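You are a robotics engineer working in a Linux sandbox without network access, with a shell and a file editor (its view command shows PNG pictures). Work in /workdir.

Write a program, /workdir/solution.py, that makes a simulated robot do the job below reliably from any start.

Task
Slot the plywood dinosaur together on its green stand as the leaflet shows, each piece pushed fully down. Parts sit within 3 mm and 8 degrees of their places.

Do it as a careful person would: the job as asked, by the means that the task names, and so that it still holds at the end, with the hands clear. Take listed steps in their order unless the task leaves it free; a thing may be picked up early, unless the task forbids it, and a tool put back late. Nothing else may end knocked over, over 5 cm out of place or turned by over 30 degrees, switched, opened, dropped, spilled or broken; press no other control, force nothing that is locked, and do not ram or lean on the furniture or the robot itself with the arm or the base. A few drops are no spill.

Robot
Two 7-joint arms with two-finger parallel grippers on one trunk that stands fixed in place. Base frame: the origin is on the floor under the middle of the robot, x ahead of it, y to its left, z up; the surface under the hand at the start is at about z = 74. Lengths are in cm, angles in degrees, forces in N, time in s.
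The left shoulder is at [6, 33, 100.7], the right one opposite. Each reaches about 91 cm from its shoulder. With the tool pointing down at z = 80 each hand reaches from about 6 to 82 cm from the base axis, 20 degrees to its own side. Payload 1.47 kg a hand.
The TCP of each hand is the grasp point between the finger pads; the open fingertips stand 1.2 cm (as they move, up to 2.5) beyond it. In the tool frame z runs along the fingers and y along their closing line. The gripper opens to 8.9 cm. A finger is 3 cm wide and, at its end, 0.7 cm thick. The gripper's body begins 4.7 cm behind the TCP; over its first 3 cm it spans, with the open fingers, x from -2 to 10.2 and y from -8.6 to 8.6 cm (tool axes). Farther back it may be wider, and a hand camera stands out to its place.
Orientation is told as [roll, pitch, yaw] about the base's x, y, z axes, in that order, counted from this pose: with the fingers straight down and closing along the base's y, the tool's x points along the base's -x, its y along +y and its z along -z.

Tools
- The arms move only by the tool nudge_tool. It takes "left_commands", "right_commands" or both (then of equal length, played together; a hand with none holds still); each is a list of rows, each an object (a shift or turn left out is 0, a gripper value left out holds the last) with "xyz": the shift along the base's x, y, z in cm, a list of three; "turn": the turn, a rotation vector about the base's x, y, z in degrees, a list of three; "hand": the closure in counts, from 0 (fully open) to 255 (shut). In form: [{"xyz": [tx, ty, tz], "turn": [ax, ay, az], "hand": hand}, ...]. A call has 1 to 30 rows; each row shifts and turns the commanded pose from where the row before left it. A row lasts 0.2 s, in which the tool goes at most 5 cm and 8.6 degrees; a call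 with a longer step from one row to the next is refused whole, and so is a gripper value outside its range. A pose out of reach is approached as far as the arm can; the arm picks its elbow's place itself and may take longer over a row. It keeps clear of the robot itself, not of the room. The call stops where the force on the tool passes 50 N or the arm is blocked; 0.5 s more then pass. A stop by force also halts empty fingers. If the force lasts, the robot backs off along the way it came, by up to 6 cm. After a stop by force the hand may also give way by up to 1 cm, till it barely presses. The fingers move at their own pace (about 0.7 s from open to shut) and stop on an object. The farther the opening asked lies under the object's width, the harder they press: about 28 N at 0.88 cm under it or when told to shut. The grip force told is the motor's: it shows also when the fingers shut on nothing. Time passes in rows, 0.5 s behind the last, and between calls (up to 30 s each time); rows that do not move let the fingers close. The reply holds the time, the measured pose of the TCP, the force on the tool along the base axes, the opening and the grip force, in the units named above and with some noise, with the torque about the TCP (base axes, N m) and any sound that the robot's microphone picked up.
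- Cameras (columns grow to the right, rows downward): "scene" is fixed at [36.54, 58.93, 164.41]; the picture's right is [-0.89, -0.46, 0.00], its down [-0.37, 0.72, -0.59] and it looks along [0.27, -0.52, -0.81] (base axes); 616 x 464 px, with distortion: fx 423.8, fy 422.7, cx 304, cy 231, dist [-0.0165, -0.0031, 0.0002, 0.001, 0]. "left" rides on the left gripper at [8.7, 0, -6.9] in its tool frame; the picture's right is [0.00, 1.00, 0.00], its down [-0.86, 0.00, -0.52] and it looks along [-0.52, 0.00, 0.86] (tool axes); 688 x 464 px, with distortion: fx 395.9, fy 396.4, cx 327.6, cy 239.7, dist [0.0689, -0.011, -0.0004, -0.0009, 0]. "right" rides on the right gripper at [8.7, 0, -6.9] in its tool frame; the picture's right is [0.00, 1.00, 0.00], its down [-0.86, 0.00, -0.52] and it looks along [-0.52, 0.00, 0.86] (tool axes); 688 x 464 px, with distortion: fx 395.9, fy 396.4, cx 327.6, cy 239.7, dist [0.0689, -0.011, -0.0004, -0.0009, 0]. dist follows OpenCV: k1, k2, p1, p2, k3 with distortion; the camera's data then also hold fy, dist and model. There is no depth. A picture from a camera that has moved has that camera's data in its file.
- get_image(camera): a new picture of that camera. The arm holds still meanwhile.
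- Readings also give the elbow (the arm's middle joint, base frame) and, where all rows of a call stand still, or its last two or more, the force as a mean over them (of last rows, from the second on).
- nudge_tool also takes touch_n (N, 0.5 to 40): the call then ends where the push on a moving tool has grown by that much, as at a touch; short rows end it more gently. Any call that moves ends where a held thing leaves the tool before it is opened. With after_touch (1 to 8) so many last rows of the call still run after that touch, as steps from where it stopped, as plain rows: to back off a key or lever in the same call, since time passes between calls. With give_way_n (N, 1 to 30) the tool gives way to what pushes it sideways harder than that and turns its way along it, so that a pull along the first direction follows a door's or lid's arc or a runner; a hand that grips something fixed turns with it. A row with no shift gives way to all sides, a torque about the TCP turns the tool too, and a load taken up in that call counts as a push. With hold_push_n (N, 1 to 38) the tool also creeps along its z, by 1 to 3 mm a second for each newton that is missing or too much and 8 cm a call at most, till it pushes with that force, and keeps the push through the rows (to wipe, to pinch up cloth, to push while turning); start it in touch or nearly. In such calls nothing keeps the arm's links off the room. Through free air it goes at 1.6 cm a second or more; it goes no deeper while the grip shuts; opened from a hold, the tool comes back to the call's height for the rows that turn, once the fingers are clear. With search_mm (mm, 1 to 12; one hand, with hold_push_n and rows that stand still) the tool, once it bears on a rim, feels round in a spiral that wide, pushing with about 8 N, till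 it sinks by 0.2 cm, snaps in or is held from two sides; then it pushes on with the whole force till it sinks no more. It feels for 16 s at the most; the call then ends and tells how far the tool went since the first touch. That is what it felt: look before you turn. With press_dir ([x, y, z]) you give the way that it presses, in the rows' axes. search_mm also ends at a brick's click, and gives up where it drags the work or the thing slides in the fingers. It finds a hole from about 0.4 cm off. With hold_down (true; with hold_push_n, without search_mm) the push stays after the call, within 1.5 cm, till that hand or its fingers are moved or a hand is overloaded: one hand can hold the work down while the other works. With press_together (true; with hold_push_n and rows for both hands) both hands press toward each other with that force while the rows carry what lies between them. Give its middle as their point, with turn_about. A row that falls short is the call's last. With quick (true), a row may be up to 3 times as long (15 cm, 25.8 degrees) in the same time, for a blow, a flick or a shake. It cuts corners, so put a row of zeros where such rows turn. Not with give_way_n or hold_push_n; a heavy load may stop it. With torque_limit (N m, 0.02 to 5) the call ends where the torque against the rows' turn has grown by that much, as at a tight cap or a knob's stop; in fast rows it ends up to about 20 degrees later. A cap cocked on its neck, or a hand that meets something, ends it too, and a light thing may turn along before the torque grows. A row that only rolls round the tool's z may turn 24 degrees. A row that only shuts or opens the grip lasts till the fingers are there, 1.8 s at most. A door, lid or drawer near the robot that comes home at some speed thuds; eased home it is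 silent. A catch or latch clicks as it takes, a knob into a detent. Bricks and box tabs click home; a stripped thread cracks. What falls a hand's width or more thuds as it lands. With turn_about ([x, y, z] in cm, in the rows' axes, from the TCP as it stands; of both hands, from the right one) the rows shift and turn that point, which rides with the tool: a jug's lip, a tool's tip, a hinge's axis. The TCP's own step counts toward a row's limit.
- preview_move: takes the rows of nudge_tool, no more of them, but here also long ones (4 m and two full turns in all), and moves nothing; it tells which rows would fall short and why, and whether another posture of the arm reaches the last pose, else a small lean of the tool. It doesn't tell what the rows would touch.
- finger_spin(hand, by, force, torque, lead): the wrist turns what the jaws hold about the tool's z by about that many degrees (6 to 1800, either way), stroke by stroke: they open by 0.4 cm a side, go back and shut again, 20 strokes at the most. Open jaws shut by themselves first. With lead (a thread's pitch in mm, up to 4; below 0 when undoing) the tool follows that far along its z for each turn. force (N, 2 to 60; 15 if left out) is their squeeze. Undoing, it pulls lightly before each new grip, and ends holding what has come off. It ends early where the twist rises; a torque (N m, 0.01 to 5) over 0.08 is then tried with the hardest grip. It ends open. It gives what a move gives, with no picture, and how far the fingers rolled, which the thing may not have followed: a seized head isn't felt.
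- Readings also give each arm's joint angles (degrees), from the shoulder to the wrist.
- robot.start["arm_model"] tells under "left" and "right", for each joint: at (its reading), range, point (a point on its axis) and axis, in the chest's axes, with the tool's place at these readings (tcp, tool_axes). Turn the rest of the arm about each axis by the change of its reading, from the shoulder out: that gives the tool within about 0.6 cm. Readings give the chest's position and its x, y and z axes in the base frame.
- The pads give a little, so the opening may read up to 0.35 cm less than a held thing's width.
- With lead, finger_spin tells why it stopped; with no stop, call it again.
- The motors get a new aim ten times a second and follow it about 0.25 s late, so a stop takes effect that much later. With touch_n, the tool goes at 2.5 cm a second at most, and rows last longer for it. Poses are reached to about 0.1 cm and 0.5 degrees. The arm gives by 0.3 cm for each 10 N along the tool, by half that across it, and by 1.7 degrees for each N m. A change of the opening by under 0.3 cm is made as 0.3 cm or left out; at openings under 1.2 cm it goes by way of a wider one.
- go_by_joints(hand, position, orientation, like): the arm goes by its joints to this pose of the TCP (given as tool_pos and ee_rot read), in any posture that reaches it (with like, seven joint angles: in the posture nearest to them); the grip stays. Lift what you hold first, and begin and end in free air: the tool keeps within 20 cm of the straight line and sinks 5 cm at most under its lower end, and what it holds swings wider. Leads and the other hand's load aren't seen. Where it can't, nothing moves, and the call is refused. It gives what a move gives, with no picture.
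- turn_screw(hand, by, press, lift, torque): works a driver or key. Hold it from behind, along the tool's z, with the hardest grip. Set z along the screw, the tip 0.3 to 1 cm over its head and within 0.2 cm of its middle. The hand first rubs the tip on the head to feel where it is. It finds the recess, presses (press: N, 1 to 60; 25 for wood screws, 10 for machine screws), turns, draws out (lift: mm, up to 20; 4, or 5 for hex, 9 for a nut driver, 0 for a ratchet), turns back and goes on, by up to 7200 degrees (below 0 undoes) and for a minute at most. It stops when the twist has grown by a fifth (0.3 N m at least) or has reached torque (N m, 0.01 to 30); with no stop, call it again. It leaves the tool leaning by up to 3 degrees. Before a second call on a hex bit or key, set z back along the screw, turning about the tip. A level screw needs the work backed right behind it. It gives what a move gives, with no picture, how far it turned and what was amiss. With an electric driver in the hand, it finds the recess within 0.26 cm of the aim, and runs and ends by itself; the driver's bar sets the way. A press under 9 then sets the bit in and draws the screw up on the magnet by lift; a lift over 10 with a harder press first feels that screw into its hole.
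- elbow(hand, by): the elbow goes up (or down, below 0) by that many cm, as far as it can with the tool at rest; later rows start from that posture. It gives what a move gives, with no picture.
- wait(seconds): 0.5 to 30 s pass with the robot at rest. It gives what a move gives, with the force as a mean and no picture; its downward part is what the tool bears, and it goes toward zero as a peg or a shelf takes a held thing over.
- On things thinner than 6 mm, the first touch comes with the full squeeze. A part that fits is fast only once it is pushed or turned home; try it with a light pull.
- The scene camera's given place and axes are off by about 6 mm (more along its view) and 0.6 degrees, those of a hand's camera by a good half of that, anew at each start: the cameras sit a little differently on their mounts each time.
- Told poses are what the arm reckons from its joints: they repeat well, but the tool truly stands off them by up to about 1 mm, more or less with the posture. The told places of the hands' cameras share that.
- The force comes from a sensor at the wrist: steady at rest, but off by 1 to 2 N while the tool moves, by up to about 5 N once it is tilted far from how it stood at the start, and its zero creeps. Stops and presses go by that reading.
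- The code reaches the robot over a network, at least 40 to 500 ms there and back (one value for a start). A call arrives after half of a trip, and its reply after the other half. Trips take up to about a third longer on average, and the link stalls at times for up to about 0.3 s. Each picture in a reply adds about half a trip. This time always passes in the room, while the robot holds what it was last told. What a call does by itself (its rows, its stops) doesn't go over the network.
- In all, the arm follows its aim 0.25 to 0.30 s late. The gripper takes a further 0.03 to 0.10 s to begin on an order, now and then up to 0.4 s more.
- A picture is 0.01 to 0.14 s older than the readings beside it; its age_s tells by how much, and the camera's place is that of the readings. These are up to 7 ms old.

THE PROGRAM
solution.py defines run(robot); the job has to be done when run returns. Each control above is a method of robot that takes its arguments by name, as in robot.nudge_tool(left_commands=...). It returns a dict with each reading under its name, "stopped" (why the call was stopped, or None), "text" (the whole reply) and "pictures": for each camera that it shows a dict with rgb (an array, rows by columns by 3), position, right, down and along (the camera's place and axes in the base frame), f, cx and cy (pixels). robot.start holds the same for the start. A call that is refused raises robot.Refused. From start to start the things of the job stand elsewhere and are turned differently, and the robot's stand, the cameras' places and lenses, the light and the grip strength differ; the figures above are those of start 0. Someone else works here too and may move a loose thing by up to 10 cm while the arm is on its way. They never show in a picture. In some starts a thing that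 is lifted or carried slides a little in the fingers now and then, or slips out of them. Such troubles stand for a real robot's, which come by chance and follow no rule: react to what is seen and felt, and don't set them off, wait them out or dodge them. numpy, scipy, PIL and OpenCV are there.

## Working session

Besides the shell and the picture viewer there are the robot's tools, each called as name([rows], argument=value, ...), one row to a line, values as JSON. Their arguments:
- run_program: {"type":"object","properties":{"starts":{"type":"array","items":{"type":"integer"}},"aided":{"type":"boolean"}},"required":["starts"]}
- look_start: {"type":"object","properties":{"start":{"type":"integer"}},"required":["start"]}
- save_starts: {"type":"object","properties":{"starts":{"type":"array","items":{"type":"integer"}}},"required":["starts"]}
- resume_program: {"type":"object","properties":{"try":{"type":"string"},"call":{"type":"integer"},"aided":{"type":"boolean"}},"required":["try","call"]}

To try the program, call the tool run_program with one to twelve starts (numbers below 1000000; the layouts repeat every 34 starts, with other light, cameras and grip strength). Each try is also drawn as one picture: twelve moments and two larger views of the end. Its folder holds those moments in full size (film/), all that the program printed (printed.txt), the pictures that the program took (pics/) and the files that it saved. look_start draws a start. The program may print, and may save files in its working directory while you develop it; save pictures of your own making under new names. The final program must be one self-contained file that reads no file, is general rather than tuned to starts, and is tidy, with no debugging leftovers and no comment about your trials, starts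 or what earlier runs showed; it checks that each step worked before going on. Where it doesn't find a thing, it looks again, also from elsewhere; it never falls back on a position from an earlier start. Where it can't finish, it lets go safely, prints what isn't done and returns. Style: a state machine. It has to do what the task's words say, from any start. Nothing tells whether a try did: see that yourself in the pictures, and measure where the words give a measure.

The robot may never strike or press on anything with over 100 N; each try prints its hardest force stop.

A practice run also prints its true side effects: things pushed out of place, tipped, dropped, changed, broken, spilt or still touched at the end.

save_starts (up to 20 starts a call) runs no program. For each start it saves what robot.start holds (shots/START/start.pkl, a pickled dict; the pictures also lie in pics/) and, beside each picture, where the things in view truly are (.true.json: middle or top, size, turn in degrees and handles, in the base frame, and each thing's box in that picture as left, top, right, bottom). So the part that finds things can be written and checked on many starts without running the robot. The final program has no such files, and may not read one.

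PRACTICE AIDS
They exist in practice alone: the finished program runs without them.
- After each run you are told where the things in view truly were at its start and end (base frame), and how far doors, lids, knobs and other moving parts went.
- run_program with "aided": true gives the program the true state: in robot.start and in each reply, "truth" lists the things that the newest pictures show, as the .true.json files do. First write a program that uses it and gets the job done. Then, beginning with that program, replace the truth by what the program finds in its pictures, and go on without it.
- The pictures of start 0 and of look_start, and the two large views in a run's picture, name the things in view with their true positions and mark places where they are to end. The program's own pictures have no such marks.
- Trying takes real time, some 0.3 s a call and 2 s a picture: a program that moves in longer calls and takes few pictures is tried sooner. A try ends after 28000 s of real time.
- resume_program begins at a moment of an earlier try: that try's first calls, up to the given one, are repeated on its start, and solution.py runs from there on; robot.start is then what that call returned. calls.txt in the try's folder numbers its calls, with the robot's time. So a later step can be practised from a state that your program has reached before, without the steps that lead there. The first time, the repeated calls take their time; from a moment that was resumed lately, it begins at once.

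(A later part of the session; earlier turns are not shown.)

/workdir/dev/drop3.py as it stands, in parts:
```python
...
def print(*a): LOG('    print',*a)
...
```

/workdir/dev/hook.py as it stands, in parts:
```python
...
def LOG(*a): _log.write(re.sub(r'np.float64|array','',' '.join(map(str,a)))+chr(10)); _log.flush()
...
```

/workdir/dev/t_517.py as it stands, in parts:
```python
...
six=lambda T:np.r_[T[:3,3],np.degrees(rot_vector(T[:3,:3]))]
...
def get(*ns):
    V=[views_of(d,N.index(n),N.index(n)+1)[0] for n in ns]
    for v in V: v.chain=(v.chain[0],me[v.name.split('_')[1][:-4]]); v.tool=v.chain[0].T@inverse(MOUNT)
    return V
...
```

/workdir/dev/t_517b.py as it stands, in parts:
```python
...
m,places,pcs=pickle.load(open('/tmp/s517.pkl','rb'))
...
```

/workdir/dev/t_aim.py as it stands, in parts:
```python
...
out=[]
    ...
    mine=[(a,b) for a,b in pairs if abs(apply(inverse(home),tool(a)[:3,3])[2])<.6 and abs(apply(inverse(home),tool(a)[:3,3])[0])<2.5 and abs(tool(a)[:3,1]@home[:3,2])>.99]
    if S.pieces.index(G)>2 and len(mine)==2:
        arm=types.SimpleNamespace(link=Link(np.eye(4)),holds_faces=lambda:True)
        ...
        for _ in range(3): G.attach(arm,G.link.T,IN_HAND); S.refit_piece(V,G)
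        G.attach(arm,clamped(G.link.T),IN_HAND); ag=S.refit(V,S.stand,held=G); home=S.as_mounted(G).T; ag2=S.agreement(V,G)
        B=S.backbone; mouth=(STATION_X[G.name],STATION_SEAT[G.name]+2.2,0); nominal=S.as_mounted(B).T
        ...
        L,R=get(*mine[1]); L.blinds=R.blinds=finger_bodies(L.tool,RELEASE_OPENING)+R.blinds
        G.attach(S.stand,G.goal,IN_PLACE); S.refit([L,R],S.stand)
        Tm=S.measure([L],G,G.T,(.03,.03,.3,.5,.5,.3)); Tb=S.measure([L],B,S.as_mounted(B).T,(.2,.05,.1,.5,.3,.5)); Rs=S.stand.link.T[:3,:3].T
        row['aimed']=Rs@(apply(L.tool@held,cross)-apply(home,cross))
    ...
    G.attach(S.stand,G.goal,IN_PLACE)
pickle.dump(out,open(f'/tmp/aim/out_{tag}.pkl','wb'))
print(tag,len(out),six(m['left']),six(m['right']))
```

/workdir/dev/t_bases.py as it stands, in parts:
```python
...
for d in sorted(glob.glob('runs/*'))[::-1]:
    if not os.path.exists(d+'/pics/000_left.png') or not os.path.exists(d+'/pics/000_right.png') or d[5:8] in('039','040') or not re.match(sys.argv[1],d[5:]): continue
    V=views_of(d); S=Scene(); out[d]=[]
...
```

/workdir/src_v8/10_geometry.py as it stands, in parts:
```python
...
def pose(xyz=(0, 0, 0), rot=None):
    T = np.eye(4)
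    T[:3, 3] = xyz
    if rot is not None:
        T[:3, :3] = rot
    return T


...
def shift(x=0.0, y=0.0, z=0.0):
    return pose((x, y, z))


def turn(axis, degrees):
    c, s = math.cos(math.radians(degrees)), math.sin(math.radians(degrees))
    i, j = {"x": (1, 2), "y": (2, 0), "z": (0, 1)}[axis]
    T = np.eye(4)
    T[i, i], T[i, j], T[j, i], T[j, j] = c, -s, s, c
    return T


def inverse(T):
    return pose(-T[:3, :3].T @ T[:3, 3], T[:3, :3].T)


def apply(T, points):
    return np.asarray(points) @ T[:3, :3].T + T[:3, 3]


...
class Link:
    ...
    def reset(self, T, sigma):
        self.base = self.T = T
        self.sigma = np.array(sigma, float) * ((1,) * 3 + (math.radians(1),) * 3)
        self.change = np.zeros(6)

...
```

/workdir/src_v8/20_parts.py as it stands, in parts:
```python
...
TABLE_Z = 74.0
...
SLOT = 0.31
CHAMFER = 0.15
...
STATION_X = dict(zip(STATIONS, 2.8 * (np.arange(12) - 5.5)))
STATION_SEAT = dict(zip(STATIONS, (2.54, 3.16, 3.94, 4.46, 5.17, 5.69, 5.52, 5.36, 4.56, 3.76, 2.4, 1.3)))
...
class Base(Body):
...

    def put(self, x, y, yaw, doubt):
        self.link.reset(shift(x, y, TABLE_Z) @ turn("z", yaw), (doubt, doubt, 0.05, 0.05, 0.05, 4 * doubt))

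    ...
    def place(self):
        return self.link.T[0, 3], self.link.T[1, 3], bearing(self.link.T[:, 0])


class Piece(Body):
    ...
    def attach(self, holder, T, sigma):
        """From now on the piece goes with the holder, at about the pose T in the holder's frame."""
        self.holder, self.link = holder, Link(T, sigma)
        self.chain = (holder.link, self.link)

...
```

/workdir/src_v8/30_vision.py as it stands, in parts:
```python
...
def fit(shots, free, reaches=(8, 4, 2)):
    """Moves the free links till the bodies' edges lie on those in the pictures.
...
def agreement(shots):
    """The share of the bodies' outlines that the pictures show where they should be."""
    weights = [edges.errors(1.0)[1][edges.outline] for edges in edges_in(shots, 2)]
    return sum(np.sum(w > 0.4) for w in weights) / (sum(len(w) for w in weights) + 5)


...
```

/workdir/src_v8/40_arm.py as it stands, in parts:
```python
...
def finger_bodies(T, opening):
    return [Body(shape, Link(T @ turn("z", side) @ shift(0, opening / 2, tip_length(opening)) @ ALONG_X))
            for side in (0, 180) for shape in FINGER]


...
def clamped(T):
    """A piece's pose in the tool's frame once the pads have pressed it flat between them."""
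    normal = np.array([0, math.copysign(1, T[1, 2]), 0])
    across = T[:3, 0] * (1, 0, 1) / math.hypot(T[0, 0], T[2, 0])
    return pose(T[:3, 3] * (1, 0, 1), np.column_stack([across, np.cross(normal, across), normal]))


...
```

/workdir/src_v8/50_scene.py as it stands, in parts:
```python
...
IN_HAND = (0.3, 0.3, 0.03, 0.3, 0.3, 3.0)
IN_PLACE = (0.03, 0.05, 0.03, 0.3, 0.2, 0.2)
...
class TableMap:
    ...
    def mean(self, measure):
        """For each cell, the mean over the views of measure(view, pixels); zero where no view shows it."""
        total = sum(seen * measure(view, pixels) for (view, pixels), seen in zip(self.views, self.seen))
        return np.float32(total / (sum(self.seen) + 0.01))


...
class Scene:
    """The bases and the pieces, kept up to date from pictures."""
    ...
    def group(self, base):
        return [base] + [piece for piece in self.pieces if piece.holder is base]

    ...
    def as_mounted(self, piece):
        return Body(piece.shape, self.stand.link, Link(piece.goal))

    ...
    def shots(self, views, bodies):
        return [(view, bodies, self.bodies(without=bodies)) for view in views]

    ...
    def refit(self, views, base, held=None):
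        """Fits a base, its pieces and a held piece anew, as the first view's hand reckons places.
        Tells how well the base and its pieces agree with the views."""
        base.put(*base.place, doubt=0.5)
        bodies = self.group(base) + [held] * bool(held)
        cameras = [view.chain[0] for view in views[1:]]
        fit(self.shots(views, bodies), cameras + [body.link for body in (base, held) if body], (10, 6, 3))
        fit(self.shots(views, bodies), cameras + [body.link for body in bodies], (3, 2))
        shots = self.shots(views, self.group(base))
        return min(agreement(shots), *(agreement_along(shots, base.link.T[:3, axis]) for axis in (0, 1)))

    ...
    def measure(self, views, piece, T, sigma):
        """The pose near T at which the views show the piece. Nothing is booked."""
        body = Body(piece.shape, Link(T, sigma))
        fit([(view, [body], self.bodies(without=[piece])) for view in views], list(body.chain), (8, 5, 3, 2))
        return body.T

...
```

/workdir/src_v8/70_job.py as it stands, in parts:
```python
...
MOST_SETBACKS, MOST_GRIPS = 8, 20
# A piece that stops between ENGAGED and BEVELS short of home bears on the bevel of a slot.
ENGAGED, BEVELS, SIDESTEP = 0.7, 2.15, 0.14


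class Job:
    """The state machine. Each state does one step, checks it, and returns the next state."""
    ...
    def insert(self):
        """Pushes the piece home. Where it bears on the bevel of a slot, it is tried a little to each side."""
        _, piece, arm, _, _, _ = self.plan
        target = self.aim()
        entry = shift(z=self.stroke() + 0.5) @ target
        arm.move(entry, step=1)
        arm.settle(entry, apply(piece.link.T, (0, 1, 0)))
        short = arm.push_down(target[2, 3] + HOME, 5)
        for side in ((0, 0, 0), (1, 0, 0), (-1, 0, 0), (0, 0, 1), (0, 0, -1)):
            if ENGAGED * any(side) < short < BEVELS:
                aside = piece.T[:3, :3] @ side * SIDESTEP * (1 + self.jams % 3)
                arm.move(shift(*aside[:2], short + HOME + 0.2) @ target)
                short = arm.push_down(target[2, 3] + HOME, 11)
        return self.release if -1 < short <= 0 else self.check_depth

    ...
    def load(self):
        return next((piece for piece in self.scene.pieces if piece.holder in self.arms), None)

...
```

```bash
cd /workdir; cat /tmp/bash_jobs.1000/50241523eb46/stdout; cat > dev/t_aim2.py <<'E'
import glob,pickle,numpy as np,collections
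np.set_printoptions(precision=3,suppress=True,linewidth=200)
R=[r for f in sorted(glob.glob('/tmp/aim/out_*')) for r in pickle.load(open(f,'rb')) if r['ag']>.6]
print(len(R))
K=['fit','loose','mid','own','aimed','rib','bb']
X={k:np.array([r[k][0] for r in R]) for k in K}
X['need_r']=X['rib']+X['aimed']; X['need_b']=X['bb']+X['aimed']
for k in X: print(f'{k:7s} mean {X[k].mean():.3f} sd {X[k].std():.3f} max {np.abs(X[k]).max():.3f}', 'y sd',round(np.std([r[k][1] for r in R]),3) if k in K else '')
for t in('need_r','need_b','rib','bb'):
  for k in K[:5]:
    print(t,k,'corr',round(np.corrcoef(X[k],X[t])[0,1],2),'slope',np.polyfit(X[k],X[t],1),'rms before',round(np.sqrt(np.mean(X[t]**2)),3),'after',round(np.sqrt(np.mean((X[t]-X[k])**2)),3))
G=collections.defaultdict(list)
for i,r in enumerate(R): G[r['name']].append(i)
for g,I in G.items(): print(f'{g:11s}',len(I),np.array([X[k][I].mean() for k in X]))
E
python3 dev/t_aim2.py
```

```text
1
               total        used        free      shared  buff/cache   available
Mem:            3984         337        3432          13         468        3646
045_start499 10 [ 0.47  0.11 -0.45 -0.08  0.08 -0.17] [ 0.01 -0.15 -0.31 -0.37 -0.3  -0.08]
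045_start500 10 [ 0.19  0.07  0.31 -0.01  0.09  0.05] [0.08 0.13 0.13 0.06 0.03 0.03]
045_start501 10 [ 0.23  0.02  0.63 -0.21  0.11  0.17] [ 0.14  0.23 -0.66  0.11 -0.05 -0.12]
045_start502 10 [ 0.25 -0.01 -0.01 -0.17  0.33 -0.29] [ 0.03 -0.26 -0.37 -0.13  0.37  0.28]
045_start503 9 [-0.09 -0.01 -0.2   0.06 -0.28  0.18] [-0.07 -0.16  0.16 -0.25  0.02  0.58]
045_start504 10 [-0.02  0.47  0.49  0.26  0.05 -0.17] [ 0.45  0.26  0.2   0.06 -0.07 -0.19]
045_start505 10 [ 0.35 -0.06  0.47 -0.07  0.    0.09] [-0.06  0.17  0.23  0.18  0.08 -0.01]
045_start506 10 [ 0.06  0.09 -0.96  0.08  0.15 -0.03] [-0.05  0.17 -0.57  0.13 -0.15 -0.11]
045_start507 10 [ 0.11  0.04 -0.22 -0.32  0.1  -0.42] [ 0.22  0.22  0.34 -0.22 -0.19 -0.35]
045_start508 10 [-0.04 -0.26  0.34 -0.21  0.09 -0.18] [ 0.04  0.06 -0.12  0.03 -0.11  0.  ]
045_start509 10 [ 0.69 -0.14 -0.55  0.01 -0.13  0.53] [-0.12  0.32 -0.07  0.07  0.05  0.09]
045_start510 10 [ 0.29  0.41 -0.14 -0.09 -0.18  0.07] [-0.17 -0.12  0.01 -0.09 -0.17 -0.12]
046_start511 10 [ 0.13  0.23  0.09 -0.65  0.14  0.27] [ 0.05 -0.01 -0.25  0.25  0.17  0.17]
046_start512 10 [ 0.01  0.18 -0.35  0.08  0.39  0.01] [ 0.19  0.5  -0.53 -0.27 -0.11 -0.16]
046_start513 9 [-0.01 -0.46  0.85 -0.36  0.32 -0.14] [ 0.16  0.43 -0.5  -0.09 -0.12 -0.12]
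046_start514 10 [ 0.18  0.04 -0.08 -0.16 -0.06 -0.25] [-0.05  0.02 -0.32 -0.03  0.35 -0.02]
046_start515 10 [ 0.18  0.09 -0.09 -0.02  0.25 -0.12] [ 0.1  -0.25  0.01 -0.17  0.15  0.22]
046_start516 10 [-0.23  0.02 -0.29  0.38 -0.14 -0.46] [-0.16  0.25 -0.04 -0.02 -0.09 -0.13]
046_start517 0 [ 0.55  0.27  0.04 -0.33 -0.02 -0.32] [ 0.19  0.65 -0.26 -0.14  0.18 -0.01]
046_start518 10 [ 0.12  0.45  0.25 -0.18 -0.09  0.11] [-0.09 -0.05  0.45  0.01  0.09 -0.14]
046_start519 10 [-0.03 -0.12  0.37 -0.35 -0.04 -0.24] [ 0.57  0.03 -0.45 -0.15  0.47 -0.1 ]
046_start520 10 [ 0.1   0.17 -0.01 -0.01  0.21  0.03] [ 0.18  0.08  0.4  -0.16  0.62 -0.02]
046_start521 10 [-0.15  0.15  0.06 -0.3  -0.37  0.24] [ 0.09  0.5   0.2   0.01 -0.26 -0.13]
218
fit     mean 0.008 sd 0.014 max 0.043 y sd 0.021
loose   mean 0.015 sd 0.045 max 0.251 y sd 0.023
mid     mean 0.016 sd 0.029 max 0.141 y sd 0.022
own     mean 0.014 sd 0.044 max 0.204 y sd 0.034
aimed   mean -0.002 sd 0.043 max 0.136 y sd 0.05
rib     mean 0.004 sd 0.048 max 0.131 y sd 0.049
bb      mean 0.016 sd 0.058 max 0.201 y sd 0.054
need_r  mean 0.002 sd 0.032 max 0.097 y sd 
need_b  mean 0.014 sd 0.045 max 0.165 y sd 
need_r fit corr 0.43 slope [ 0.992 -0.005] rms before 0.032 after 0.03
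need_r loose corr 0.13 slope [0.094 0.001] rms before 0.032 after 0.054
need_r mid corr 0.24 slope [ 0.265 -0.002] rms before 0.032 after 0.04
need_r own corr 0.2 slope [0.149 0.   ] rms before 0.032 after 0.05
need_r aimed corr 0.23 slope [0.176 0.003] rms before 0.032 after 0.048
need_b fit corr 0.41 slope [1.286 0.004] rms before 0.047 after 0.041
need_b loose corr 0.39 slope [0.378 0.008] rms before 0.047 after 0.05
need_b mid corr 0.56 slope [0.856 0.   ] rms before 0.047 after 0.037
need_b own corr 0.72 slope [0.734 0.003] rms before 0.047 after 0.033
need_b aimed corr 0.14 slope [0.144 0.014] rms before 0.047 after 0.06
rib fit corr 0.24 slope [ 0.804 -0.002] rms before 0.048 after 0.046
rib loose corr 0.08 slope [0.085 0.003] rms before 0.048 after 0.064
rib mid corr 0.11 slope [0.177 0.002] rms before 0.048 after 0.054
rib own corr 0.08 slope [0.081 0.003] rms before 0.048 after 0.063
rib aimed corr -0.75 slope [-0.824  0.003] rms before 0.048 after 0.085
bb fit corr 0.27 slope [1.098 0.007] rms before 0.06 after 0.056
bb loose corr 0.29 slope [0.369 0.01 ] rms before 0.06 after 0.062
bb mid corr 0.39 slope [0.768 0.003] rms before 0.06 after 0.054
bb own corr 0.51 slope [0.666 0.006] rms before 0.06 after 0.052
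bb aimed corr -0.64 slope [-0.856  0.014] rms before 0.06 after 0.093
orange rib  22 [ 0.001  0.     0.001 -0.004  0.002 -0.009 -0.014 -0.007 -0.012]
red rib     22 [ 0.002  0.003  0.003 -0.007 -0.001 -0.025 -0.017 -0.026 -0.018]
teal rib    22 [ 0.001  0.002  0.002 -0.01  -0.017  0.02   0.013  0.003 -0.004]
green rib   21 [ 0.004  0.005  0.006 -0.007 -0.007  0.011  0.001  0.005 -0.006]
yellow rib  22 [ 0.011  0.018  0.018 -0.019  0.003  0.005 -0.011  0.008 -0.008]
pink rib    22 [0.019 0.027 0.029 0.045 0.01  0.036 0.052 0.045 0.062]
purple rib  22 [0.021 0.037 0.035 0.034 0.    0.03  0.036 0.03  0.036]
blue rib    21 [0.006 0.015 0.02  0.049 0.002 0.005 0.051 0.007 0.053]
horns       22 [ 0.002  0.016  0.013  0.013 -0.003 -0.018 -0.001 -0.02  -0.004]
frill       22 [ 0.009  0.029  0.033  0.048 -0.01  -0.011  0.049 -0.021  0.039]
```

```bash
cd /workdir; export OMP_NUM_THREADS=1 OPENBLAS_NUM_THREADS=1; cat >> dev/t_aim2.py <<'E'
for g,I in G.items(): print(f'{g:11s} sd',len(I),np.array([X[k][I].std() for k in X]))
E
python3 dev/t_aim2.py | tail -10; cat > dev/t_517e.py <<'E'
from t_517b import *
G.holder=None
def rel(V):
    return [six(inverse(S.stand.link.T)@S.measure(V,p,S.as_mounted(p).T,(.3,.3,.3,2,2,2))@inverse(p.goal)) for p in S.pieces[:3] if p.holder]
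for ns in ((154,155),(154,),(155,),(170,),(175,),(176,),(198,),(200,),(220,),(242,),(256,258,260,263),(278,280),(294,297,299,302),(294,),(297,),(299,)):
    V=get(*ns)
    if ns[0]<250 and V[0].name.endswith('left.png'): V[0].blinds=finger_bodies(V[0].tool,1.5)
    for p in S.pieces[:3]: p.attach(S.stand,p.goal,IN_PLACE)
    S.stand.put(*places[0],.5); ag=S.refit(V,S.stand)
    T=S.stand.link.T; S.stand.link.reset(T,(.3,.3,.3,1,1,1)); fit(S.shots(V,[S.stand]),[S.stand.link],(4,2,2))
    print(ns,round(ag,2),'stand free',six(inverse(T)@S.stand.link.T)); S.stand.link.reset(T,(0,)*6)
    print('     ',*rel(V))
E
python3 dev/t_517e.py
```

```text
orange rib  sd 22 [0.015 0.017 0.017 0.017 0.048 0.054 0.057 0.032 0.03 ]
red rib     sd 22 [0.012 0.014 0.014 0.014 0.045 0.045 0.043 0.019 0.02 ]
teal rib    sd 22 [0.012 0.015 0.014 0.015 0.033 0.037 0.039 0.031 0.03 ]
green rib   sd 21 [0.016 0.021 0.02  0.018 0.041 0.04  0.043 0.028 0.03 ]
yellow rib  sd 22 [0.016 0.025 0.024 0.02  0.045 0.035 0.044 0.018 0.021]
pink rib    sd 22 [0.01  0.015 0.013 0.01  0.036 0.04  0.04  0.025 0.023]
purple rib  sd 22 [0.01  0.018 0.016 0.017 0.049 0.052 0.053 0.02  0.023]
blue rib    sd 21 [0.011 0.08  0.036 0.05  0.052 0.048 0.057 0.02  0.03 ]
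horns       sd 22 [0.007 0.018 0.014 0.013 0.032 0.035 0.036 0.027 0.025]
frill       sd 22 [0.007 0.101 0.056 0.09  0.042 0.044 0.08  0.017 0.074]
(154, 155) 0.94 stand free [-0.01  0.01  0.    0.44 -0.12 -0.01]
      [ 0.   -0.02 -0.06 -0.17 -0.27  0.07] [ 0.05 -0.02  0.02 -0.26 -0.27 -0.07] [ 0.07 -0.07 -0.03 -0.34 -0.26 -0.08]
(154,) 0.94 stand free [ 0.   -0.   -0.03  0.   -0.59  0.01]
      [ 0.07  0.01  0.07 -0.15 -0.44 -0.01] [ 0.16 -0.02  0.   -0.19 -0.77  0.05] [ 0.01 -0.08  0.05 -0.4  -0.35 -0.04]
(155,) 0.97 stand free [-0.1   0.14 -0.15  1.43  0.58  0.16]
      [ 0.08  0.06 -0.01  0.2  -0.69  0.9 ] [-0.05  0.08  0.01  0.16  0.05 -0.16] [ 0.22 -0.11  0.12 -0.1  -0.48 -0.32]
(170,) 0.85 stand free [-0.01 -0.    0.   -0.15 -0.46  0.04]
      [-0.06  0.02  0.04  0.03 -0.3   0.1 ] [ 0.04  0.01 -0.04  0.17 -0.57  0.03] [ 0.04 -0.01 -0.02 -0.02 -0.64  0.01]
(175,) 0.85 stand free [-0.03 -0.    0.   -0.17 -0.58  0.05]
      [-0.08 -0.05 -0.02 -0.13 -0.28  0.08] [ 0.02  0.03  0.    0.22 -0.56 -0.  ] [ 0.02 -0.   -0.01  0.03 -0.5  -0.03]
(176,) 0.85 stand free [-0.08  0.01 -0.02 -0.14 -0.14  0.  ]
      [ 0.07 -0.04  0.03 -0.41 -0.22  0.26] [-0.02 -0.01  0.07  0.03  0.01 -0.03] [ 0.16 -0.05  0.11 -0.01 -0.12 -0.11]
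(198,) 0.84 stand free [-0.02 -0.    0.   -0.24 -0.54  0.04]
      [-0.06 -0.01 -0.04  0.19 -0.37  0.12] [ 0.06  0.   -0.02  0.11 -0.68 -0.04] [-0.    0.   -0.02  0.02 -0.52 -0.01]
(200,) 0.9 stand free [-0.07  0.   -0.05 -0.42 -0.16  0.02]
      [ 0.08 -0.09  0.15 -0.08  0.15 -0.44] [-0.04 -0.02  0.23  0.04  0.3  -0.02] [ 0.37 -0.02  0.23  0.04 -0.65 -0.07]
(220,) 0.83 stand free [ 0.02  0.01 -0.01 -0.43 -0.06  0.06]
      [ 0.06  0.01  0.09 -0.18  0.24  0.73] [ 0.   -0.04  0.08 -0.1  -0.06 -0.02] [ 0.16 -0.05  0.04 -0.1  -0.49 -0.16]
(242,) 0.85 stand free [-0.02  0.    0.    0.16 -0.53  0.06]
      [-1.14 -0.03 -0.57  0.67  3.75 -0.45] [ 0.05  0.   -0.    0.07 -0.58  0.03] [ 0.03 -0.01 -0.    0.01 -0.58 -0.05]
(256, 258, 260, 263) 0.97 stand free [-0.01  0.01 -0.01  0.28  0.01 -0.  ]
      [ 0.04 -0.01  0.04 -0.17 -0.13  0.03] [-0.01 -0.04  0.1  -0.15  0.1   0.06] [ 0.08 -0.04  0.01 -0.14 -0.16 -0.11]
(278, 280) 0.93 stand free [-0.02  0.01 -0.02  0.5  -0.17 -0.02]
      [-0.02 -0.    0.01 -0.39 -0.07  0.05] [ 0.04 -0.01  0.04  0.02 -0.3  -0.01] [ 0.03 -0.02 -0.06 -0.2  -0.17 -0.1 ]
(294, 297, 299, 302) 0.88 stand free [-0.02  0.01  0.02  0.27 -0.22 -0.03]
      [-0.03  0.05  0.    0.08  0.09  0.22] [-0.01 -0.05  0.08 -0.09 -0.    0.07] [ 0.02 -0.03  0.01 -0.02 -0.05 -0.12]
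(294,) 0.84 stand free [ 0.01  0.08 -0.03  0.76 -0.45 -0.28]
      [-0.07  0.11 -0.01  0.36  0.22  0.47] [-0.   -0.07  0.03  0.36  0.21  0.42] [ 0.21 -0.02  0.05 -0.63 -0.52 -0.2 ]
(297,) 0.97 stand free [ 0.02 -0.   -0.08 -0.12 -0.26  0.  ]
      [ 0.03  0.03  0.06 -0.18 -0.17  0.29] [-0.06 -0.05  0.09 -0.29 -0.18  0.03] [ 0.27 -0.    0.13 -0.03 -0.81 -0.13]
(299,) 0.89 stand free [-0.01 -0.   -0.01 -0.12 -0.24  0.02]
      [-0.02  0.04  0.1  -0.08 -0.06  0.16] [ 0.01 -0.    0.02 -0.11 -0.25  0.02] [ 0.03 -0.04 -0.07 -0.19 -0.31 -0.09]
```

```bash
cd /workdir; ls runs | cut -d_ -f1 | uniq -c | awk '{printf "%s:%s ",$2,$1}'; echo; for r in 03[3-9] 040 041 042 045 046; do cat runs/${r}_start*/printed.txt; done | sed -E 's/(orange|red|teal|green|yellow|pink|purple|blue) rib/RIB/; s/left|right/X/' | cut -c1-80 | sort | uniq -c | sort -rn | head -30; cat src/60_plan.py
```

```text
002:1 004:1 005:1 006:1 007:1 008:1 009:2 010:1 011:1 012:1 013:6 014:1 015:4 016:8 017:6 018:2 019:2 020:2 021:4 022:4 023:8 024:6 025:6 026:10 027:1 028:1 029:6 030:10 031:1 032:3 033:8 034:2 035:3 036:12 037:12 038:2 039:1 040:1 041:12 042:1 043:4 044:3 045:12 046:11 
     68 All pieces are mounted.
     17 Setback: the piece slipped out of the X hand.
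      9 Setback: the front legs does not go in.
      9 Setback: the fingers missed the RIB.
      8 Setback: no hand can get at the RIB.
      7 Setback: the RIB was not found.
      2 lean RIB [-0. -0. -0.]
      2 Setback: the block was not found.
      2 Setback: the block is no longer where it was.
      2 Setback: the RIB is not seen in its seat.
      2 Setback: the RIB did not go in.
      2 Not mounted: RIB, green rib, yellow rib, pink rib, purple rib, blue rib, horns, 
      1 lean horns [-0. -0. -0.]
      1 lean frill [0. 0. 0.]
      1 lean RIB [0.07 0.66 0.  ]
      1 lean RIB [0. 0. 0.]
      1 Traceback (most recent call last):
      1 Setback: the stand is no longer where it was.
      1 Setback: the hind legs is not seen in its seat.
      1 Setback: the X hand met something on its way down.
      1 Not mounted: front legs, hind legs, backbone, RIB, red rib, teal rib, green rib,
      1 Not mounted: RIB, red rib, teal rib, green rib, yellow rib, pink rib, purple rib
      1 KeyError: 'X'
      1   File "solution.py", line 687, in __init__
      1   File "solution.py", line 2098, in run
      1   File "solution.py", line 1643, in __init__
      1   File "<frozen runpy>", line 88, in _run_code
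      1   File "<frozen runpy>", line 203, in _run_module_as_main
      1     ~~~^^^^^^^


# ---------------------------------------------------------------- planning

HEADROOM, LEEWAY, SAG, STANDOFF, HOVER = 3.0, 2.0, 6.0, 5.0, 3.0
RELAY_COST = 2.5
HAND_CLOUD = np.vstack([apply(body.T, body.shape.points[::4]) for body in hand_bodies(np.eye(4), APPROACH_OPENING)])
WRIST_CLOUD = WRIST.wall_points(LEEWAY)

# The seat is the piece's pose in the holder's frame.
Plan = namedtuple("Plan", "cost piece arm grip holder seat")


def is_clear(these, those, margin):
    """Whether two sets of bodies are more than the margin apart."""
    those = [(body.shape, inverse(body.T)) for body in those]
    for body in these:
        a, T = body.shape, body.T
        for b, to_b in those:
            a_in_b = to_b @ T
            if b.box_distance(apply(a_in_b, a.middle)) < a.radius + margin and (
                    b.is_near(apply(a_in_b, a.points), margin) or a.is_near(apply(inverse(a_in_b), b.points), margin)):
                return False
    return True


def swept(bodies, distances, direction=(0, 0, 1)):
    return [Body(body.shape, Link(pose(np.multiply(direction, by)) @ body.T)) for by in distances for body in bodies]


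class Planner:
    """Finds grips and ways for one piece, or for an empty hand, among all the other things."""

    def __init__(self, scene, arms, piece=None):
        self.scene, self.arms, self.piece = scene, arms, piece
        self.obstacles = scene.bodies(without=[piece, *(other for other in scene.pieces if other.holder in arms)])
        heights = np.full((len(MAP_Y), len(MAP_X)), TABLE_Z + scene.stand.size[2], np.float32)
        self.tallest = heights.max()
        for body in self.obstacles:
            points = apply(body.T, body.shape.wall_points(LEEWAY))
            np.maximum.at(heights, map_cells(points), points[:, 2])
            if body is not scene.leaflet:
                self.tallest = max(self.tallest, points[:, 2].max())
        self.heights = cv2.dilate(heights, np.ones((2 * round(LEEWAY / MAP_CELL) + 1,) * 2))

    # Ways

    def _cloud(self, grip):
        if grip is None:
            return HAND_CLOUD
        return np.vstack([HAND_CLOUD, apply(inverse(grip.T), self.piece.shape.points[::3])])

    def route(self, arm, start, target, grip=None):
        """Poses from over the start to over the target, clear of what stands below; None if there is no such way.
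        A piece is carried low. An empty hand stays over the tallest piece where it reaches that high."""
        cloud, way = self._cloud(grip), arm.way(start, target)
        clouds = (np.vstack([apply(T, cloud), apply(arm.wrist(T).T, WRIST_CLOUD)]) for T in way)
        needs = np.array([(self.heights[map_cells(points)] - points[:, 2]).max() for points in clouds])
        needs = cv2.dilate(needs[None], np.ones((1, 3)))[0]
        needs = np.minimum(np.maximum.accumulate(needs), np.maximum.accumulate(needs[::-1])[::-1])
        poses = []
        for T, need in zip(way, needs):
            wish = need if grip else max(need, self.tallest - apply(T, cloud)[:, 2].min())
            lifts = np.maximum(np.linspace(wish + HEADROOM, need + HEADROOM / 3, 8), 0)
            poses.append(next(filter(arm.reaches, (shift(z=lift) @ T for lift in lifts)), None))
            if poses[-1] is None:
                return None
        return poses

    def lift_for_swing(self, T, grip=None):
        """How much higher the tool has to be to begin or end a move by joints."""
        return max(0, self.tallest + SAG - apply(T, self._cloud(grip))[:, 2].min())

    def aloft(self, arm, T, grip=None):
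        T = shift(z=self.lift_for_swing(T, grip)) @ T
        inward = (arm.shoulder - T[:3, 3]) * (1, 1, 0)
        nearer = (pose(inward * share) @ T for share in np.arange(0, 0.5, 0.01))
        return next((T for T in nearer if arm.stretch(T)[0] < LONGEST_STRETCH - 1), T)

    def clear_spots(self):
        """Points of the table between the bases, those first that are farthest from everything."""
        taken = np.vstack([apply(body.T, body.shape.points[::5]) for body in self.obstacles])
        spots = np.vstack([np.linspace(a.link.T[:3, 3], b.link.T[:3, 3], 20)
                           for a, b in itertools.combinations(self.scene.bases, 2)])
        return spots[np.argsort(-np.linalg.norm((spots[:, None] - taken)[..., :2], axis=-1).min(1))]

    # Standing a piece in a slot or groove

    def is_free(self, arm, T, opening):
        """Whether the hand can come straight down to the pose T, and leave it."""
        return is_clear(swept(arm.bodies(T, opening), (0, 1.5, 3.5)), self.obstacles, 0.2)

    def transfer(self, holds, source, holder, seat):
        """The best of the holds (arm and grip) to bring the piece to its seat with.
        Source is the pose at which the piece has to be picked up first, if it has to."""
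        def ends(plan):
            return [T @ plan.grip.T for T in (source, holder.link.T @ plan.seat) if T is not None]

        plans = [Plan(grip.cost, self.piece, arm, grip, holder, seat @ way) for arm, grip in holds for way in self.piece.turns]
        plans = [plan._replace(cost=plan.cost + sum(map(plan.arm.strain, ends(plan))))
                 for plan in plans if all(map(plan.arm.reaches, ends(plan)))]
        for plan in by_cost(plans):
            *starts, end = ends(plan)
            hover = shift(z=self.scene.stroke(self.piece, holder) + HOVER + 0.5) @ end
            if (self.is_free(plan.arm, end, RELEASE_OPENING) and self.route(plan.arm, ends(plan)[0], hover, plan.grip)
                    and all(self.is_free(plan.arm, T, APPROACH_OPENING) for T in starts)):
                return plan
        return None

    def top_holds(self):
        return list(itertools.product(self.arms, top_grips(self.piece)))

    def direct(self, holds, source=None):
        holds = [(arm, grip) for arm, grip in holds if is_centred(grip, self.piece)]
        return self.transfer(holds, source, self.scene.stand, self.piece.goal)

    def relay(self, holds, source=None):
        """A way to stand the piece in a free groove, from which it can go onto the dinosaur."""
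        holds = [(arm, grip) for arm, grip in holds if is_from_above(grip)]
        options = []
        for base, seat in self.scene.parking_places(self.piece):
            T = base.link.T @ seat
            way_in = swept([Body(self.piece.shape, Link(T))], (2, 6, 10))
            if holds and is_clear(way_in, self.obstacles, 0.5) and not self.is_under_backbone(T, margin=1.2):
                first = self.transfer(holds, source, base, seat)
                second = first and self.direct(self.top_holds(), T)
                if second:
                    options.append(first._replace(cost=first.cost + second.cost + RELAY_COST))
        return next(iter(by_cost(options)), None)

    def easiest(self, holds, source=None):
        """The direct way, unless a relay is much easier on the arms."""
        direct = self.direct(holds, source)
        relay = None if direct and direct.cost < 2 * RELAY_COST else self.relay(holds, source)
        return next(iter(by_cost(filter(None, (direct, relay)))), None)

    def is_under_backbone(self, T, margin):
        """Whether the piece, standing at T, could not be lifted out past the mounted backbone."""
        fingers = finger_bodies(T @ by_cost(top_grips(self.piece))[0].T, APPROACH_OPENING)
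        way_out = swept([Body(self.piece.shape, Link(T))], (0, 4, 8)) + fingers
        return not is_clear(way_out, [self.scene.as_mounted(self.scene.backbone)], margin)

    # Taking up a loose piece and passing it to the other hand

    def rescues(self, tried):
        """Arm, grip and the way out for the piece as it lies, the best first."""
        for arm, grip in self._approaches({top_grips: 0, face_grips: 1, edge_grips: 3}, tried):
            way_out = self._way_out(arm, grip)
            if way_out is not None:
                yield arm, grip, way_out

    def drags(self, tried):
        """Arm, press and a level shift that slides the piece to where it can be taken up, the shortest first.
        A piece that leans on something may be drawn past it, as it will tip over."""
        piece = self.piece
        corners = np.vstack([apply(body.T, body.shape.points[::5]) for body in (*self.scene.bases, piece)])
        safe_ground = cv2.convexHull(np.float32(corners[:, :2]))
        holds = list(itertools.islice(self._approaches({presses: 0}, tried), 40))
        there = copy.copy(self)
        there.piece = copy.copy(piece)
        for margin in [-0.15] + [-0.8] * bool(abs(piece.T[2, 2]) < 0.99):
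            for length, heading in itertools.product((5, 9, 14, 20), range(0, 360, 20)):
                direction, steps = turn("z", heading)[:3, 0], np.arange(length) + 1
                there.piece.attach(piece.holder, pose(direction * length) @ piece.T, AT_REST)
                if (cv2.pointPolygonTest(safe_ground, there.piece.middle[:2].tolist(), False) < 0
                        or not is_clear(swept([piece], steps, direction), self.obstacles, margin)):
                    continue
                ways = [(arm, grip) for arm, grip in holds if arm.reaches(there.piece.T @ grip.T) and is_clear(
                    swept(arm.bodies(piece.T @ grip.T @ shift(z=0.5), 0), steps, direction), self.obstacles, 0.1)]
                if ways and len(list(itertools.islice(there.rescues([]), 6))) == 6:
                    yield from ((arm, grip, direction * length) for arm, grip in ways if there._can_get_at(arm, grip))

    def _approaches(self, kinds, tried):
        """Arm and grip that get at the piece, from kinds of grips with their costs; last those near what was tried."""
        piece, options = self.piece, []
        knob = (0, piece.shape.high[1] - 1, 0)
        farthest = max(apply(body.T, body.shape.points)[:, 0].max() for body in self.scene.bodies())
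        for grips, extra in kinds.items():
            for grip in grips(piece):
                T = piece.T @ grip.T
                lean = math.degrees(math.acos(np.clip(-T[2, 2], -1, 1)))
                for arm in self.arms:
                    if lean < 65 and arm.reaches(T, spare=0.5):
                        camera = apply(T, (11, 0, -7))
                        beyond_known = max(0, camera[0] - farthest - (camera[2] - TABLE_Z) / 3)
                        on_knob = not is_centred(grip, piece) and math.dist(apply(grip.T, (0, 0, TIP)), knob) < 3.5
                        repeats = sum(off < 2 and askew < 30 for off, askew in (gap(T, other) for other in tried))
                        cost = grip.cost + extra + (lean / 35) ** 2 + arm.strain(T) + beyond_known / 2
                        options.append((cost + 2 * on_knob + 3 * repeats, arm, grip))
        return ((arm, grip) for _, arm, grip in by_cost(options) if self._can_get_at(arm, grip))

    def _can_get_at(self, arm, grip):
        T = self.piece.T @ grip.T @ shift(z=tip_length(grip.width) - tip_length(grip.opening))
        hand, before = arm.bodies(T @ shift(z=-0.4), grip.opening), T @ shift(z=-STANDOFF)
        way_in = swept(hand, (0, 2), -T[:3, 2]) + swept(arm.bodies(before, grip.opening), (0, 3, 7))
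        return (min(apply(body.T, body.shape.points)[:, 2].min() for body in hand) > TABLE_Z + 0.1
                and is_clear(hand_bodies(T, grip.opening), [self.piece], 0.3)
                and is_clear(way_in, self.obstacles, 0.15) and self.route(arm, before, before))

    def _way_out(self, arm, grip):
        """A shift that frees the piece from whatever it lies under or sticks in, so that it can be raised."""
        T = self.piece.T @ grip.T
        back, upward = -T[:3, 2], np.array([0, 0, 1])
        own_top = [(self.piece.T[:3, 1], 4)] * bool(self.piece.T[2, 1] > 0.6)
        sideways = [(turn("z", bearing(back) + angle)[:3, 0] + 0.3 * upward, length)
                    for length in (5, 10) for angle in (0, 45, -45, 90, -90, 135, -135, 180)]
        off_the_ends = [(self.scene.stand.T[:3, 0] * end, length) for length in (8, 14) for end in (1, -1)]
        moving = [self.piece, *arm.bodies(T, grip.width)]
        for direction, length in [*own_top, (upward, 3), (back, 5), *sideways, *off_the_ends]:
            out = pose(direction * length) @ T
            way = swept(moving, np.arange(1, length), direction) + swept(swept(moving, [length], direction), range(0, 14, 2))
            if arm.reaches(out) and is_clear(way, self.obstacles, -0.15) and self.route(arm, out, out, grip):
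                return direction * length
        return None

    def second_grip(self, giver, taker):
        """How the other hand takes the held piece: so that it can stand it up, or else so that its top is free."""
        piece = self.piece
        there = hand_bodies(giver.T, giver.opening) + swept(hand_bodies(giver.T, giver.opening + 1), (0, 3), -giver.T[:3, 2])

        def fits(grip):
            T = piece.T @ grip.T
            return is_clear(swept(hand_bodies(T, grip.opening + 0.6), (0, 2, 5), -T[:3, 2]), there, 0.4)

        for grips in (top_grips, face_grips):
            holds = [(taker, grip) for grip in by_cost(filter(is_from_above, grips(piece)))[:300] if fits(grip)]
            plan = self.direct(holds) or self.relay(holds)
            if plan:
                return plan.grip
        top = hand_bodies(by_cost(top_grips(piece))[0].T, APPROACH_OPENING)
        return next((grip for grip in by_cost(face_grips(piece))
                     if abs(grip.T[1, 2]) < 0.6 and is_clear(hand_bodies(grip.T, grip.opening), top, 0.6) and fits(grip)), None)

    def meetings(self, giver, taker, grip):
        """Poses of the piece, high over the table, at which both hands reach it with ease."""
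        held = Grip(0, inverse(self.piece.link.T))
        between = (giver.shoulder + taker.shoulder) / 2
        place = shift(between[0] + 48, between[1] + 4, TABLE_Z)
        options = []
        for attitude in Rotation.from_quat(np.random.default_rng(0).normal(size=(3000, 4))).as_matrix():
            T = place @ pose(rot=attitude) @ pose(-self.piece.shape.middle)
            cost = sum(3 * math.dist((T @ hold.T)[:3, 2], (0.3, -0.65 * arm.sign, -0.7)) ** 2
                       for arm, hold in ((giver, held), (taker, grip)))
            options.append((cost, T))
        meetings = []
        for cost, T in by_cost(options)[:150]:
            T = shift(z=max(self.lift_for_swing(T @ hold.T, hold) for hold in (held, grip))) @ T
            if giver.reaches(T @ held.T, 2) and all(taker.reaches(T @ grip.T @ shift(z=z), 2) for z in (0, -12)):
                meetings.append((cost + giver.strain(T @ held.T) + taker.strain(T @ grip.T), T))
        return [T for _, T in by_cost(meetings)]
```

```bash
cd /workdir; export OMP_NUM_THREADS=1 OPENBLAS_NUM_THREADS=1; python3 - <<'E'
s=open('dev/t_aim.py').read()
a=s.index("        G.attach(arm,clamped(G.link.T),IN_HAND); ag=")
b=s.index("    G.attach(S.stand,G.goal,IN_PLACE)\npickle")
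s=s[:a]+'''        H=clamped(G.link.T); place=S.stand.place; row=dict(tag=tag,name=G.name); cross=apply(inverse(G.goal)@S.backbone.goal,(STATION_X[G.name],STATION_SEAT[G.name],0))
        for k,(tilt,cam) in enumerate(((.05,(.06,)*6),(.3,(.06,)*6),(.3,(.1,.1,.1,.25,.25,.25)))):
            G.attach(arm,H,IN_HAND); S.stand.put(*place,.5); S.stand.link.reset(S.stand.link.T,(.5,.5,.05,tilt,tilt,2)); R.chain[0].reset(R.chain[0].base,cam)
            bodies=S.group(S.stand)+[G]
            fit(S.shots(V,bodies),[R.chain[0],S.stand.link,G.link],(10,6,3)); fit(S.shots(V,bodies),[R.chain[0]]+[b.link for b in bodies],(3,2))
            row[k]=np.r_[turn('z',place[2])[:3,:3].T@(apply(S.as_mounted(G).T,cross)-apply(G.T,cross)),np.degrees(S.stand.link.change*S.stand.link.sigma)[3:],S.agreement(V,*bodies)]
        out.append(row)
        if '517' in tag: print(row)
'''+s[b:].replace('out_{tag}','var_{tag}')
s=s.replace("len(mine)==2","(len(mine)==2 or len(mine)>5)")
open('dev/t_aim3.py','w').write(s)
E
python3 dev/t_aim3.py runs/046_start517;  (ls -d runs/045_start* runs/046_start* | xargs -n1 python3 dev/t_aim3.py > /tmp/aim3.log 2>&1); tail -2 /tmp/aim3.log
```

```text
{'tag': '046_start517', 'name': 'orange rib', 0: array([ 0.01,  0.02, -6.48,  0.  , -0.12, -0.  ,  0.92]), 1: array([-0.08,  0.02, -6.51, -0.03, -0.45,  0.02,  0.92]), 2: array([-0.09,  0.02, -6.52, -0.02, -0.49,  0.03,  0.92])}
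046_start517 1 [ 0.55  0.27  0.04 -0.33 -0.02 -0.32] [ 0.19  0.65 -0.26 -0.14  0.18 -0.01]
046_start520 10 [ 0.1   0.17 -0.01 -0.01  0.21  0.03] [ 0.18  0.08  0.4  -0.16  0.62 -0.02]
046_start521 10 [-0.15  0.15  0.06 -0.3  -0.37  0.24] [ 0.09  0.5   0.2   0.01 -0.26 -0.13]
```

```bash
cd /workdir; cat > dev/t_aim4.py <<'E'
import glob,pickle,numpy as np,collections
np.set_printoptions(precision=3,suppress=True,linewidth=200)
R={(r['tag'],r['name']):r for f in sorted(glob.glob('/tmp/aim/out_*')) for r in pickle.load(open(f,'rb')) if r['ag']>.6}
Q={(r['tag'],r['name']):r for f in sorted(glob.glob('/tmp/aim/var_*')) for r in pickle.load(open(f,'rb'))}
K=[k for k in R if k in Q]; print(len(K))
rms=lambda a:np.sqrt(np.mean(np.square(a),0))
need=np.array([R[k]['aimed']+R[k]['rib'] for k in K])[:,0]
for v in range(3):
    A=np.array([Q[k][v] for k in K]); D=A-np.array([Q[k][0] for k in K])
    print(v,'diff mean',D[:,:3].mean(0),'rms',rms(D[:,:3]),'max',np.abs(D[:,:3]).max(0),'tilt rms',rms(A[:,3:6]),'max',np.abs(A[:,3:6]).max(0),'agree',A[:,6].mean().round(3))
    print('    err x rms',rms(D[:,0]-need).round(3),'max',np.abs(D[:,0]-need).max().round(3))
G=collections.defaultdict(list)
for k in K: G[k[1]].append(Q[k][1]-Q[k][0])
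for g in G: print(g,np.mean(G[g],0)[:5],np.std(G[g],0)[:5])
E
python3 dev/t_aim4.py
```

```text
218
0 diff mean [0. 0. 0.] rms [0. 0. 0.] max [0. 0. 0.] tilt rms [0.02  0.019 0.002] max [0.066 0.064 0.008] agree 0.906
    err x rms 0.032 max 0.097
1 diff mean [0.001 0.004 0.001] rms [0.008 0.009 0.007] max [0.032 0.028 0.032] tilt rms [0.08  0.068 0.005] max [0.263 0.2   0.024] agree 0.906
    err x rms 0.032 max 0.094
2 diff mean [ 0.001  0.006 -0.001] rms [0.009 0.015 0.012] max [0.031 0.119 0.07 ] tilt rms [0.08  0.069 0.012] max [0.268 0.197 0.047] agree 0.906
    err x rms 0.032 max 0.093
orange rib [-0.     0.007 -0.    -0.035 -0.001] [0.012 0.01  0.003 0.046 0.042]
red rib [-0.001  0.003 -0.001 -0.013 -0.003] [0.009 0.008 0.007 0.051 0.045]
teal rib [-0.005  0.002  0.001 -0.009 -0.02 ] [0.01  0.007 0.003 0.039 0.042]
green rib [-0.002  0.007  0.001 -0.035 -0.006] [0.01  0.007 0.002 0.041 0.043]
yellow rib [ 0.002  0.008 -0.    -0.047  0.009] [0.01  0.009 0.003 0.051 0.044]
pink rib [ 0.     0.004  0.001 -0.025 -0.003] [0.005 0.01  0.01  0.077 0.055]
purple rib [ 0.003  0.002 -0.003 -0.022  0.032] [0.005 0.006 0.006 0.05  0.054]
blue rib [ 0.003  0.005 -0.002 -0.04   0.023] [0.005 0.007 0.004 0.052 0.038]
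horns [0.004 0.    0.009 0.002 0.045] [0.005 0.009 0.01  0.068 0.045]
frill [ 0.001  0.001  0.001 -0.011  0.005] [0.004 0.005 0.006 0.047 0.046]
```

```bash
cd /workdir; export OMP_NUM_THREADS=1; ls runs/0[34]*/log.txt | wc -l; grep -h INSERT runs/03[0-9]*/log.txt | wc -l; grep INSERT runs/03[0-9]*/log.txt | grep NOTE | sed -E 's/runs\///; s/\/log.txt: +INSERT//; s/\[[^]]*\] shorts//' | cut -c1-150 | head -50; python3 - <<'E'
import sys; sys.path.insert(0,'dev')
from t_head import *
S=Scene(); B=S.backbone.shape.loops[0]
for p in S.pieces[3:]:
    L=p.shape.loops[0]; ys=sorted(L[np.abs(np.abs(L[:,0])-SLOT)<1e-6][:,1]); x=STATION_X[p.name]
    top=[q[1]-STATION_SEAT[p.name] for q in B if abs(abs(q[0]-x)-SLOT-CHAMFER)<1e-6]
    print(p.name,round(ys[-1]-ys[0]+CHAMFER,2),np.round(top,2))
E
```

```text
34
364
030_start11 pink rib  [-0.28] NOTE
030_start16 pink rib  [-0.3] NOTE
030_start19 teal rib  [1.41 1.2 ] NOTE
030_start19 teal rib  [ 1.43  1.41 -0.  ] NOTE
030_start19 pink rib  [-0.27] NOTE
030_start20 pink rib  [-0.38] NOTE
030_start20 horns  [-0.27] NOTE
030_start418 teal rib  [1.43 1.39] NOTE
030_start418 pink rib  [-0.31] NOTE
030_start425 pink rib  [-0.29] NOTE
030_start426 teal rib  [1.44 1.4 ] NOTE
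030_start426 teal rib  [1.44 1.41 0.04] NOTE
030_start431 teal rib  [1.46 1.15] NOTE
030_start433 teal rib  [1.42 1.41] NOTE
030_start433 pink rib  [-0.32] NOTE
032_start19 front legs  [ 1.32 -0.39] NOTE
032_start19 hind legs  [1.64 1.64 1.64 1.64 1.64 1.59 1.55] NOTE
032_start19 backbone  [2.18 1.7  1.57 1.42 1.41 1.43 1.43 1.46 1.44] NOTE
032_start19 orange rib  [1.43 1.43 1.41 1.36 1.46 1.33 1.35 1.33] NOTE
032_start19 red rib  [1.47 1.42 1.4  1.42 0.25] NOTE
032_start19 teal rib  [1.68 1.68 1.7  1.7  1.7  1.7  1.7 ] NOTE
032_start19 green rib  [1.73 1.73 1.72 0.15] NOTE
032_start19 yellow rib  [2.05 2.06 2.03 2.01 2.07 2.07 2.04] NOTE
032_start19 pink rib  [2.48 2.44] NOTE
032_start19 purple rib  [ 1.51  1.42  1.35  1.22  0.91 -0.36] NOTE
032_start19 blue rib  [1.76 1.72 1.72 1.65 1.7  1.61 1.61] NOTE
032_start19 horns  [1.43 1.4  1.25 1.21 1.12 1.01 1.06] NOTE
032_start19 frill  [1.85 1.8  1.82 1.81 1.8  1.77 1.87] NOTE
032_start426 front legs  [1.92 1.91 1.9  1.89 0.05] NOTE
032_start426 hind legs  [2.3  2.3  2.27 2.3  2.33 2.34] NOTE
032_start426 orange rib  [ 1.32  1.32  0.3  -0.29] NOTE
032_start426 red rib  [ 1.27  0.55  0.53 -0.1 ] NOTE
032_start426 teal rib  [1.23 1.24 1.2  1.21 1.22 1.23 1.19] NOTE
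032_start426 teal rib  [1.43 1.41 1.36 0.03] NOTE
032_start426 yellow rib  [ 1.08  0.94  1.06 -0.47] NOTE
032_start426 pink rib  [-0.33] NOTE
032_start426 purple rib  [1.23 1.18 1.18 1.17 1.18 1.17 1.  ] NOTE
032_start426 horns  [1.23 1.2  1.2  1.17 1.14 1.09 1.16] NOTE
032_start426 horns  [-0.28] NOTE
032_start426 frill  [1.59 1.56 1.51 1.54 1.53 1.58 1.51] NOTE
032_start431 front legs  [1.81 1.81 1.83 1.85 1.8  1.92 1.91] NOTE
032_start431 orange rib  [1.29 1.29 1.28 1.34 1.27 1.28 1.31] NOTE
032_start431 red rib  [1.47 1.44 1.48 1.49 1.44 1.43 1.42] NOTE
032_start431 teal rib  [1.34 1.34 1.34 1.33 1.3  1.29 1.3 ] NOTE
032_start431 green rib  [1.79 1.8  1.79 1.58 0.04] NOTE
032_start431 yellow rib  [-0.46] NOTE
032_start431 pink rib  [0.48 0.46 0.37 0.25] NOTE
032_start431 purple rib  [ 1.39  1.27  1.3   1.24 -0.14] NOTE
032_start431 blue rib  [2.5  2.46] NOTE
032_start431 blue rib  [1.31 0.47 0.34 0.34 0.02] NOTE
orange rib 1.55 [2.48 2.28]
red rib 1.52 [2.4  2.09]
teal rib 1.55 [2.27 2.33]
green rib 1.55 [2.3  2.36]
yellow rib 1.52 [2.32 2.33]
pink rib 1.57 [1.32 1.77]
purple rib 1.57 [1.61 2.14]
blue rib 1.55 [1.87 2.33]
horns 1.8 [2.3  2.15]
frill 2.0 [2.24 1.99]
```

```bash
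cd /workdir; python3 - <<'E'
import re
def sub(f,a,b):
    s=open(f).read(); assert s.count(a)==1,(f,a,s.count(a)); open(f,'w').write(s.replace(a,b))
sub('src/20_parts.py','''    def put(self, x, y, yaw, doubt):
        self.link.reset(shift(x, y, TABLE_Z) @ turn("z", yaw), (doubt, doubt, 0.05, 0.05, 0.05, 4 * doubt))''',
'''    def put(self, x, y, yaw, doubt, tilt=0.05):
        self.link.reset(shift(x, y, TABLE_Z) @ turn("z", yaw), (doubt, doubt, 0.05, tilt, tilt, 4 * doubt))''')
sub('src/50_scene.py','''        """Fits a base, its pieces and a held piece anew, as the first view's hand reckons places.
        Tells how well the base and its pieces agree with the views."""
        base.put(*base.place, doubt=0.5)
''','''        """Fits a base, its pieces and a held piece anew, as the first view's hand reckons places and the level.
        Tells how well the base and its pieces agree with the views."""
        base.put(*base.place, doubt=0.5, tilt=0.3 if held else 0.05)
''')
sub('src/70_job.py','''# A piece that stops between ENGAGED and BEVELS short of home bears on the bevel of a slot.
ENGAGED, BEVELS, SIDESTEP = 0.7, 2.15, 0.14
''','''# A piece that stops between ENGAGED and MOUTHS short of home bears on the mouth of a slot: up to OWN_MOUTH,
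# most likely on that of its own, which calls for a step across it, and else for one through the ply.
ENGAGED, OWN_MOUTH, MOUTHS = 0.7, 1.6, 2.45
SIDESTEPS = 0.14 * np.array([(1, 0, 0), (-1, 0, 0), (0, 0, 1), (0, 0, -1)])
''')
sub('src/70_job.py','''Where it bears on the bevel of a slot''','''Where it bears on the mouth of a slot''')
sub('src/70_job.py','''        for side in ((0, 0, 0), (1, 0, 0), (-1, 0, 0), (0, 0, 1), (0, 0, -1)):
            if ENGAGED * any(side) < short < BEVELS:
                aside = piece.T[:3, :3] @ side * SIDESTEP * (1 + self.jams % 3)
''','''        for step in [(0, 0, 0), *(SIDESTEPS if short < OWN_MOUTH else SIDESTEPS[::-1])]:
            if ENGAGED * any(step) < short < MOUTHS:
                aside = piece.T[:3, :3] @ step * (1 + self.jams % 3)
''')
E
cat > dev/bias.py <<'E'
import random
RND=random.Random(); BIAS={}
_aim=Job.aim
def aim(j):
    p=j.plan.piece
    if j.plan.holder is not j.scene.stand: return _aim(j)
    if p not in BIAS:
        u=RND.random(); e=lambda:RND.choice((-1,1))*RND.uniform(.14,.32)
        b=(0,0,e()) if u<.45 else (e(),0,0) if u<.8 else (e()*.8,0,e()*.8)
        BIAS[p]=(j.plan.holder.link.T@j.plan.seat)[:3,:3]@b; LOG('    BIAS',p.name,np.array(b))
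    return pose(BIAS[p])@_aim(j)
Job.aim=aim
E
./build.sh dev/hook.py dev/bias.py
```

```text
smoke ok
```

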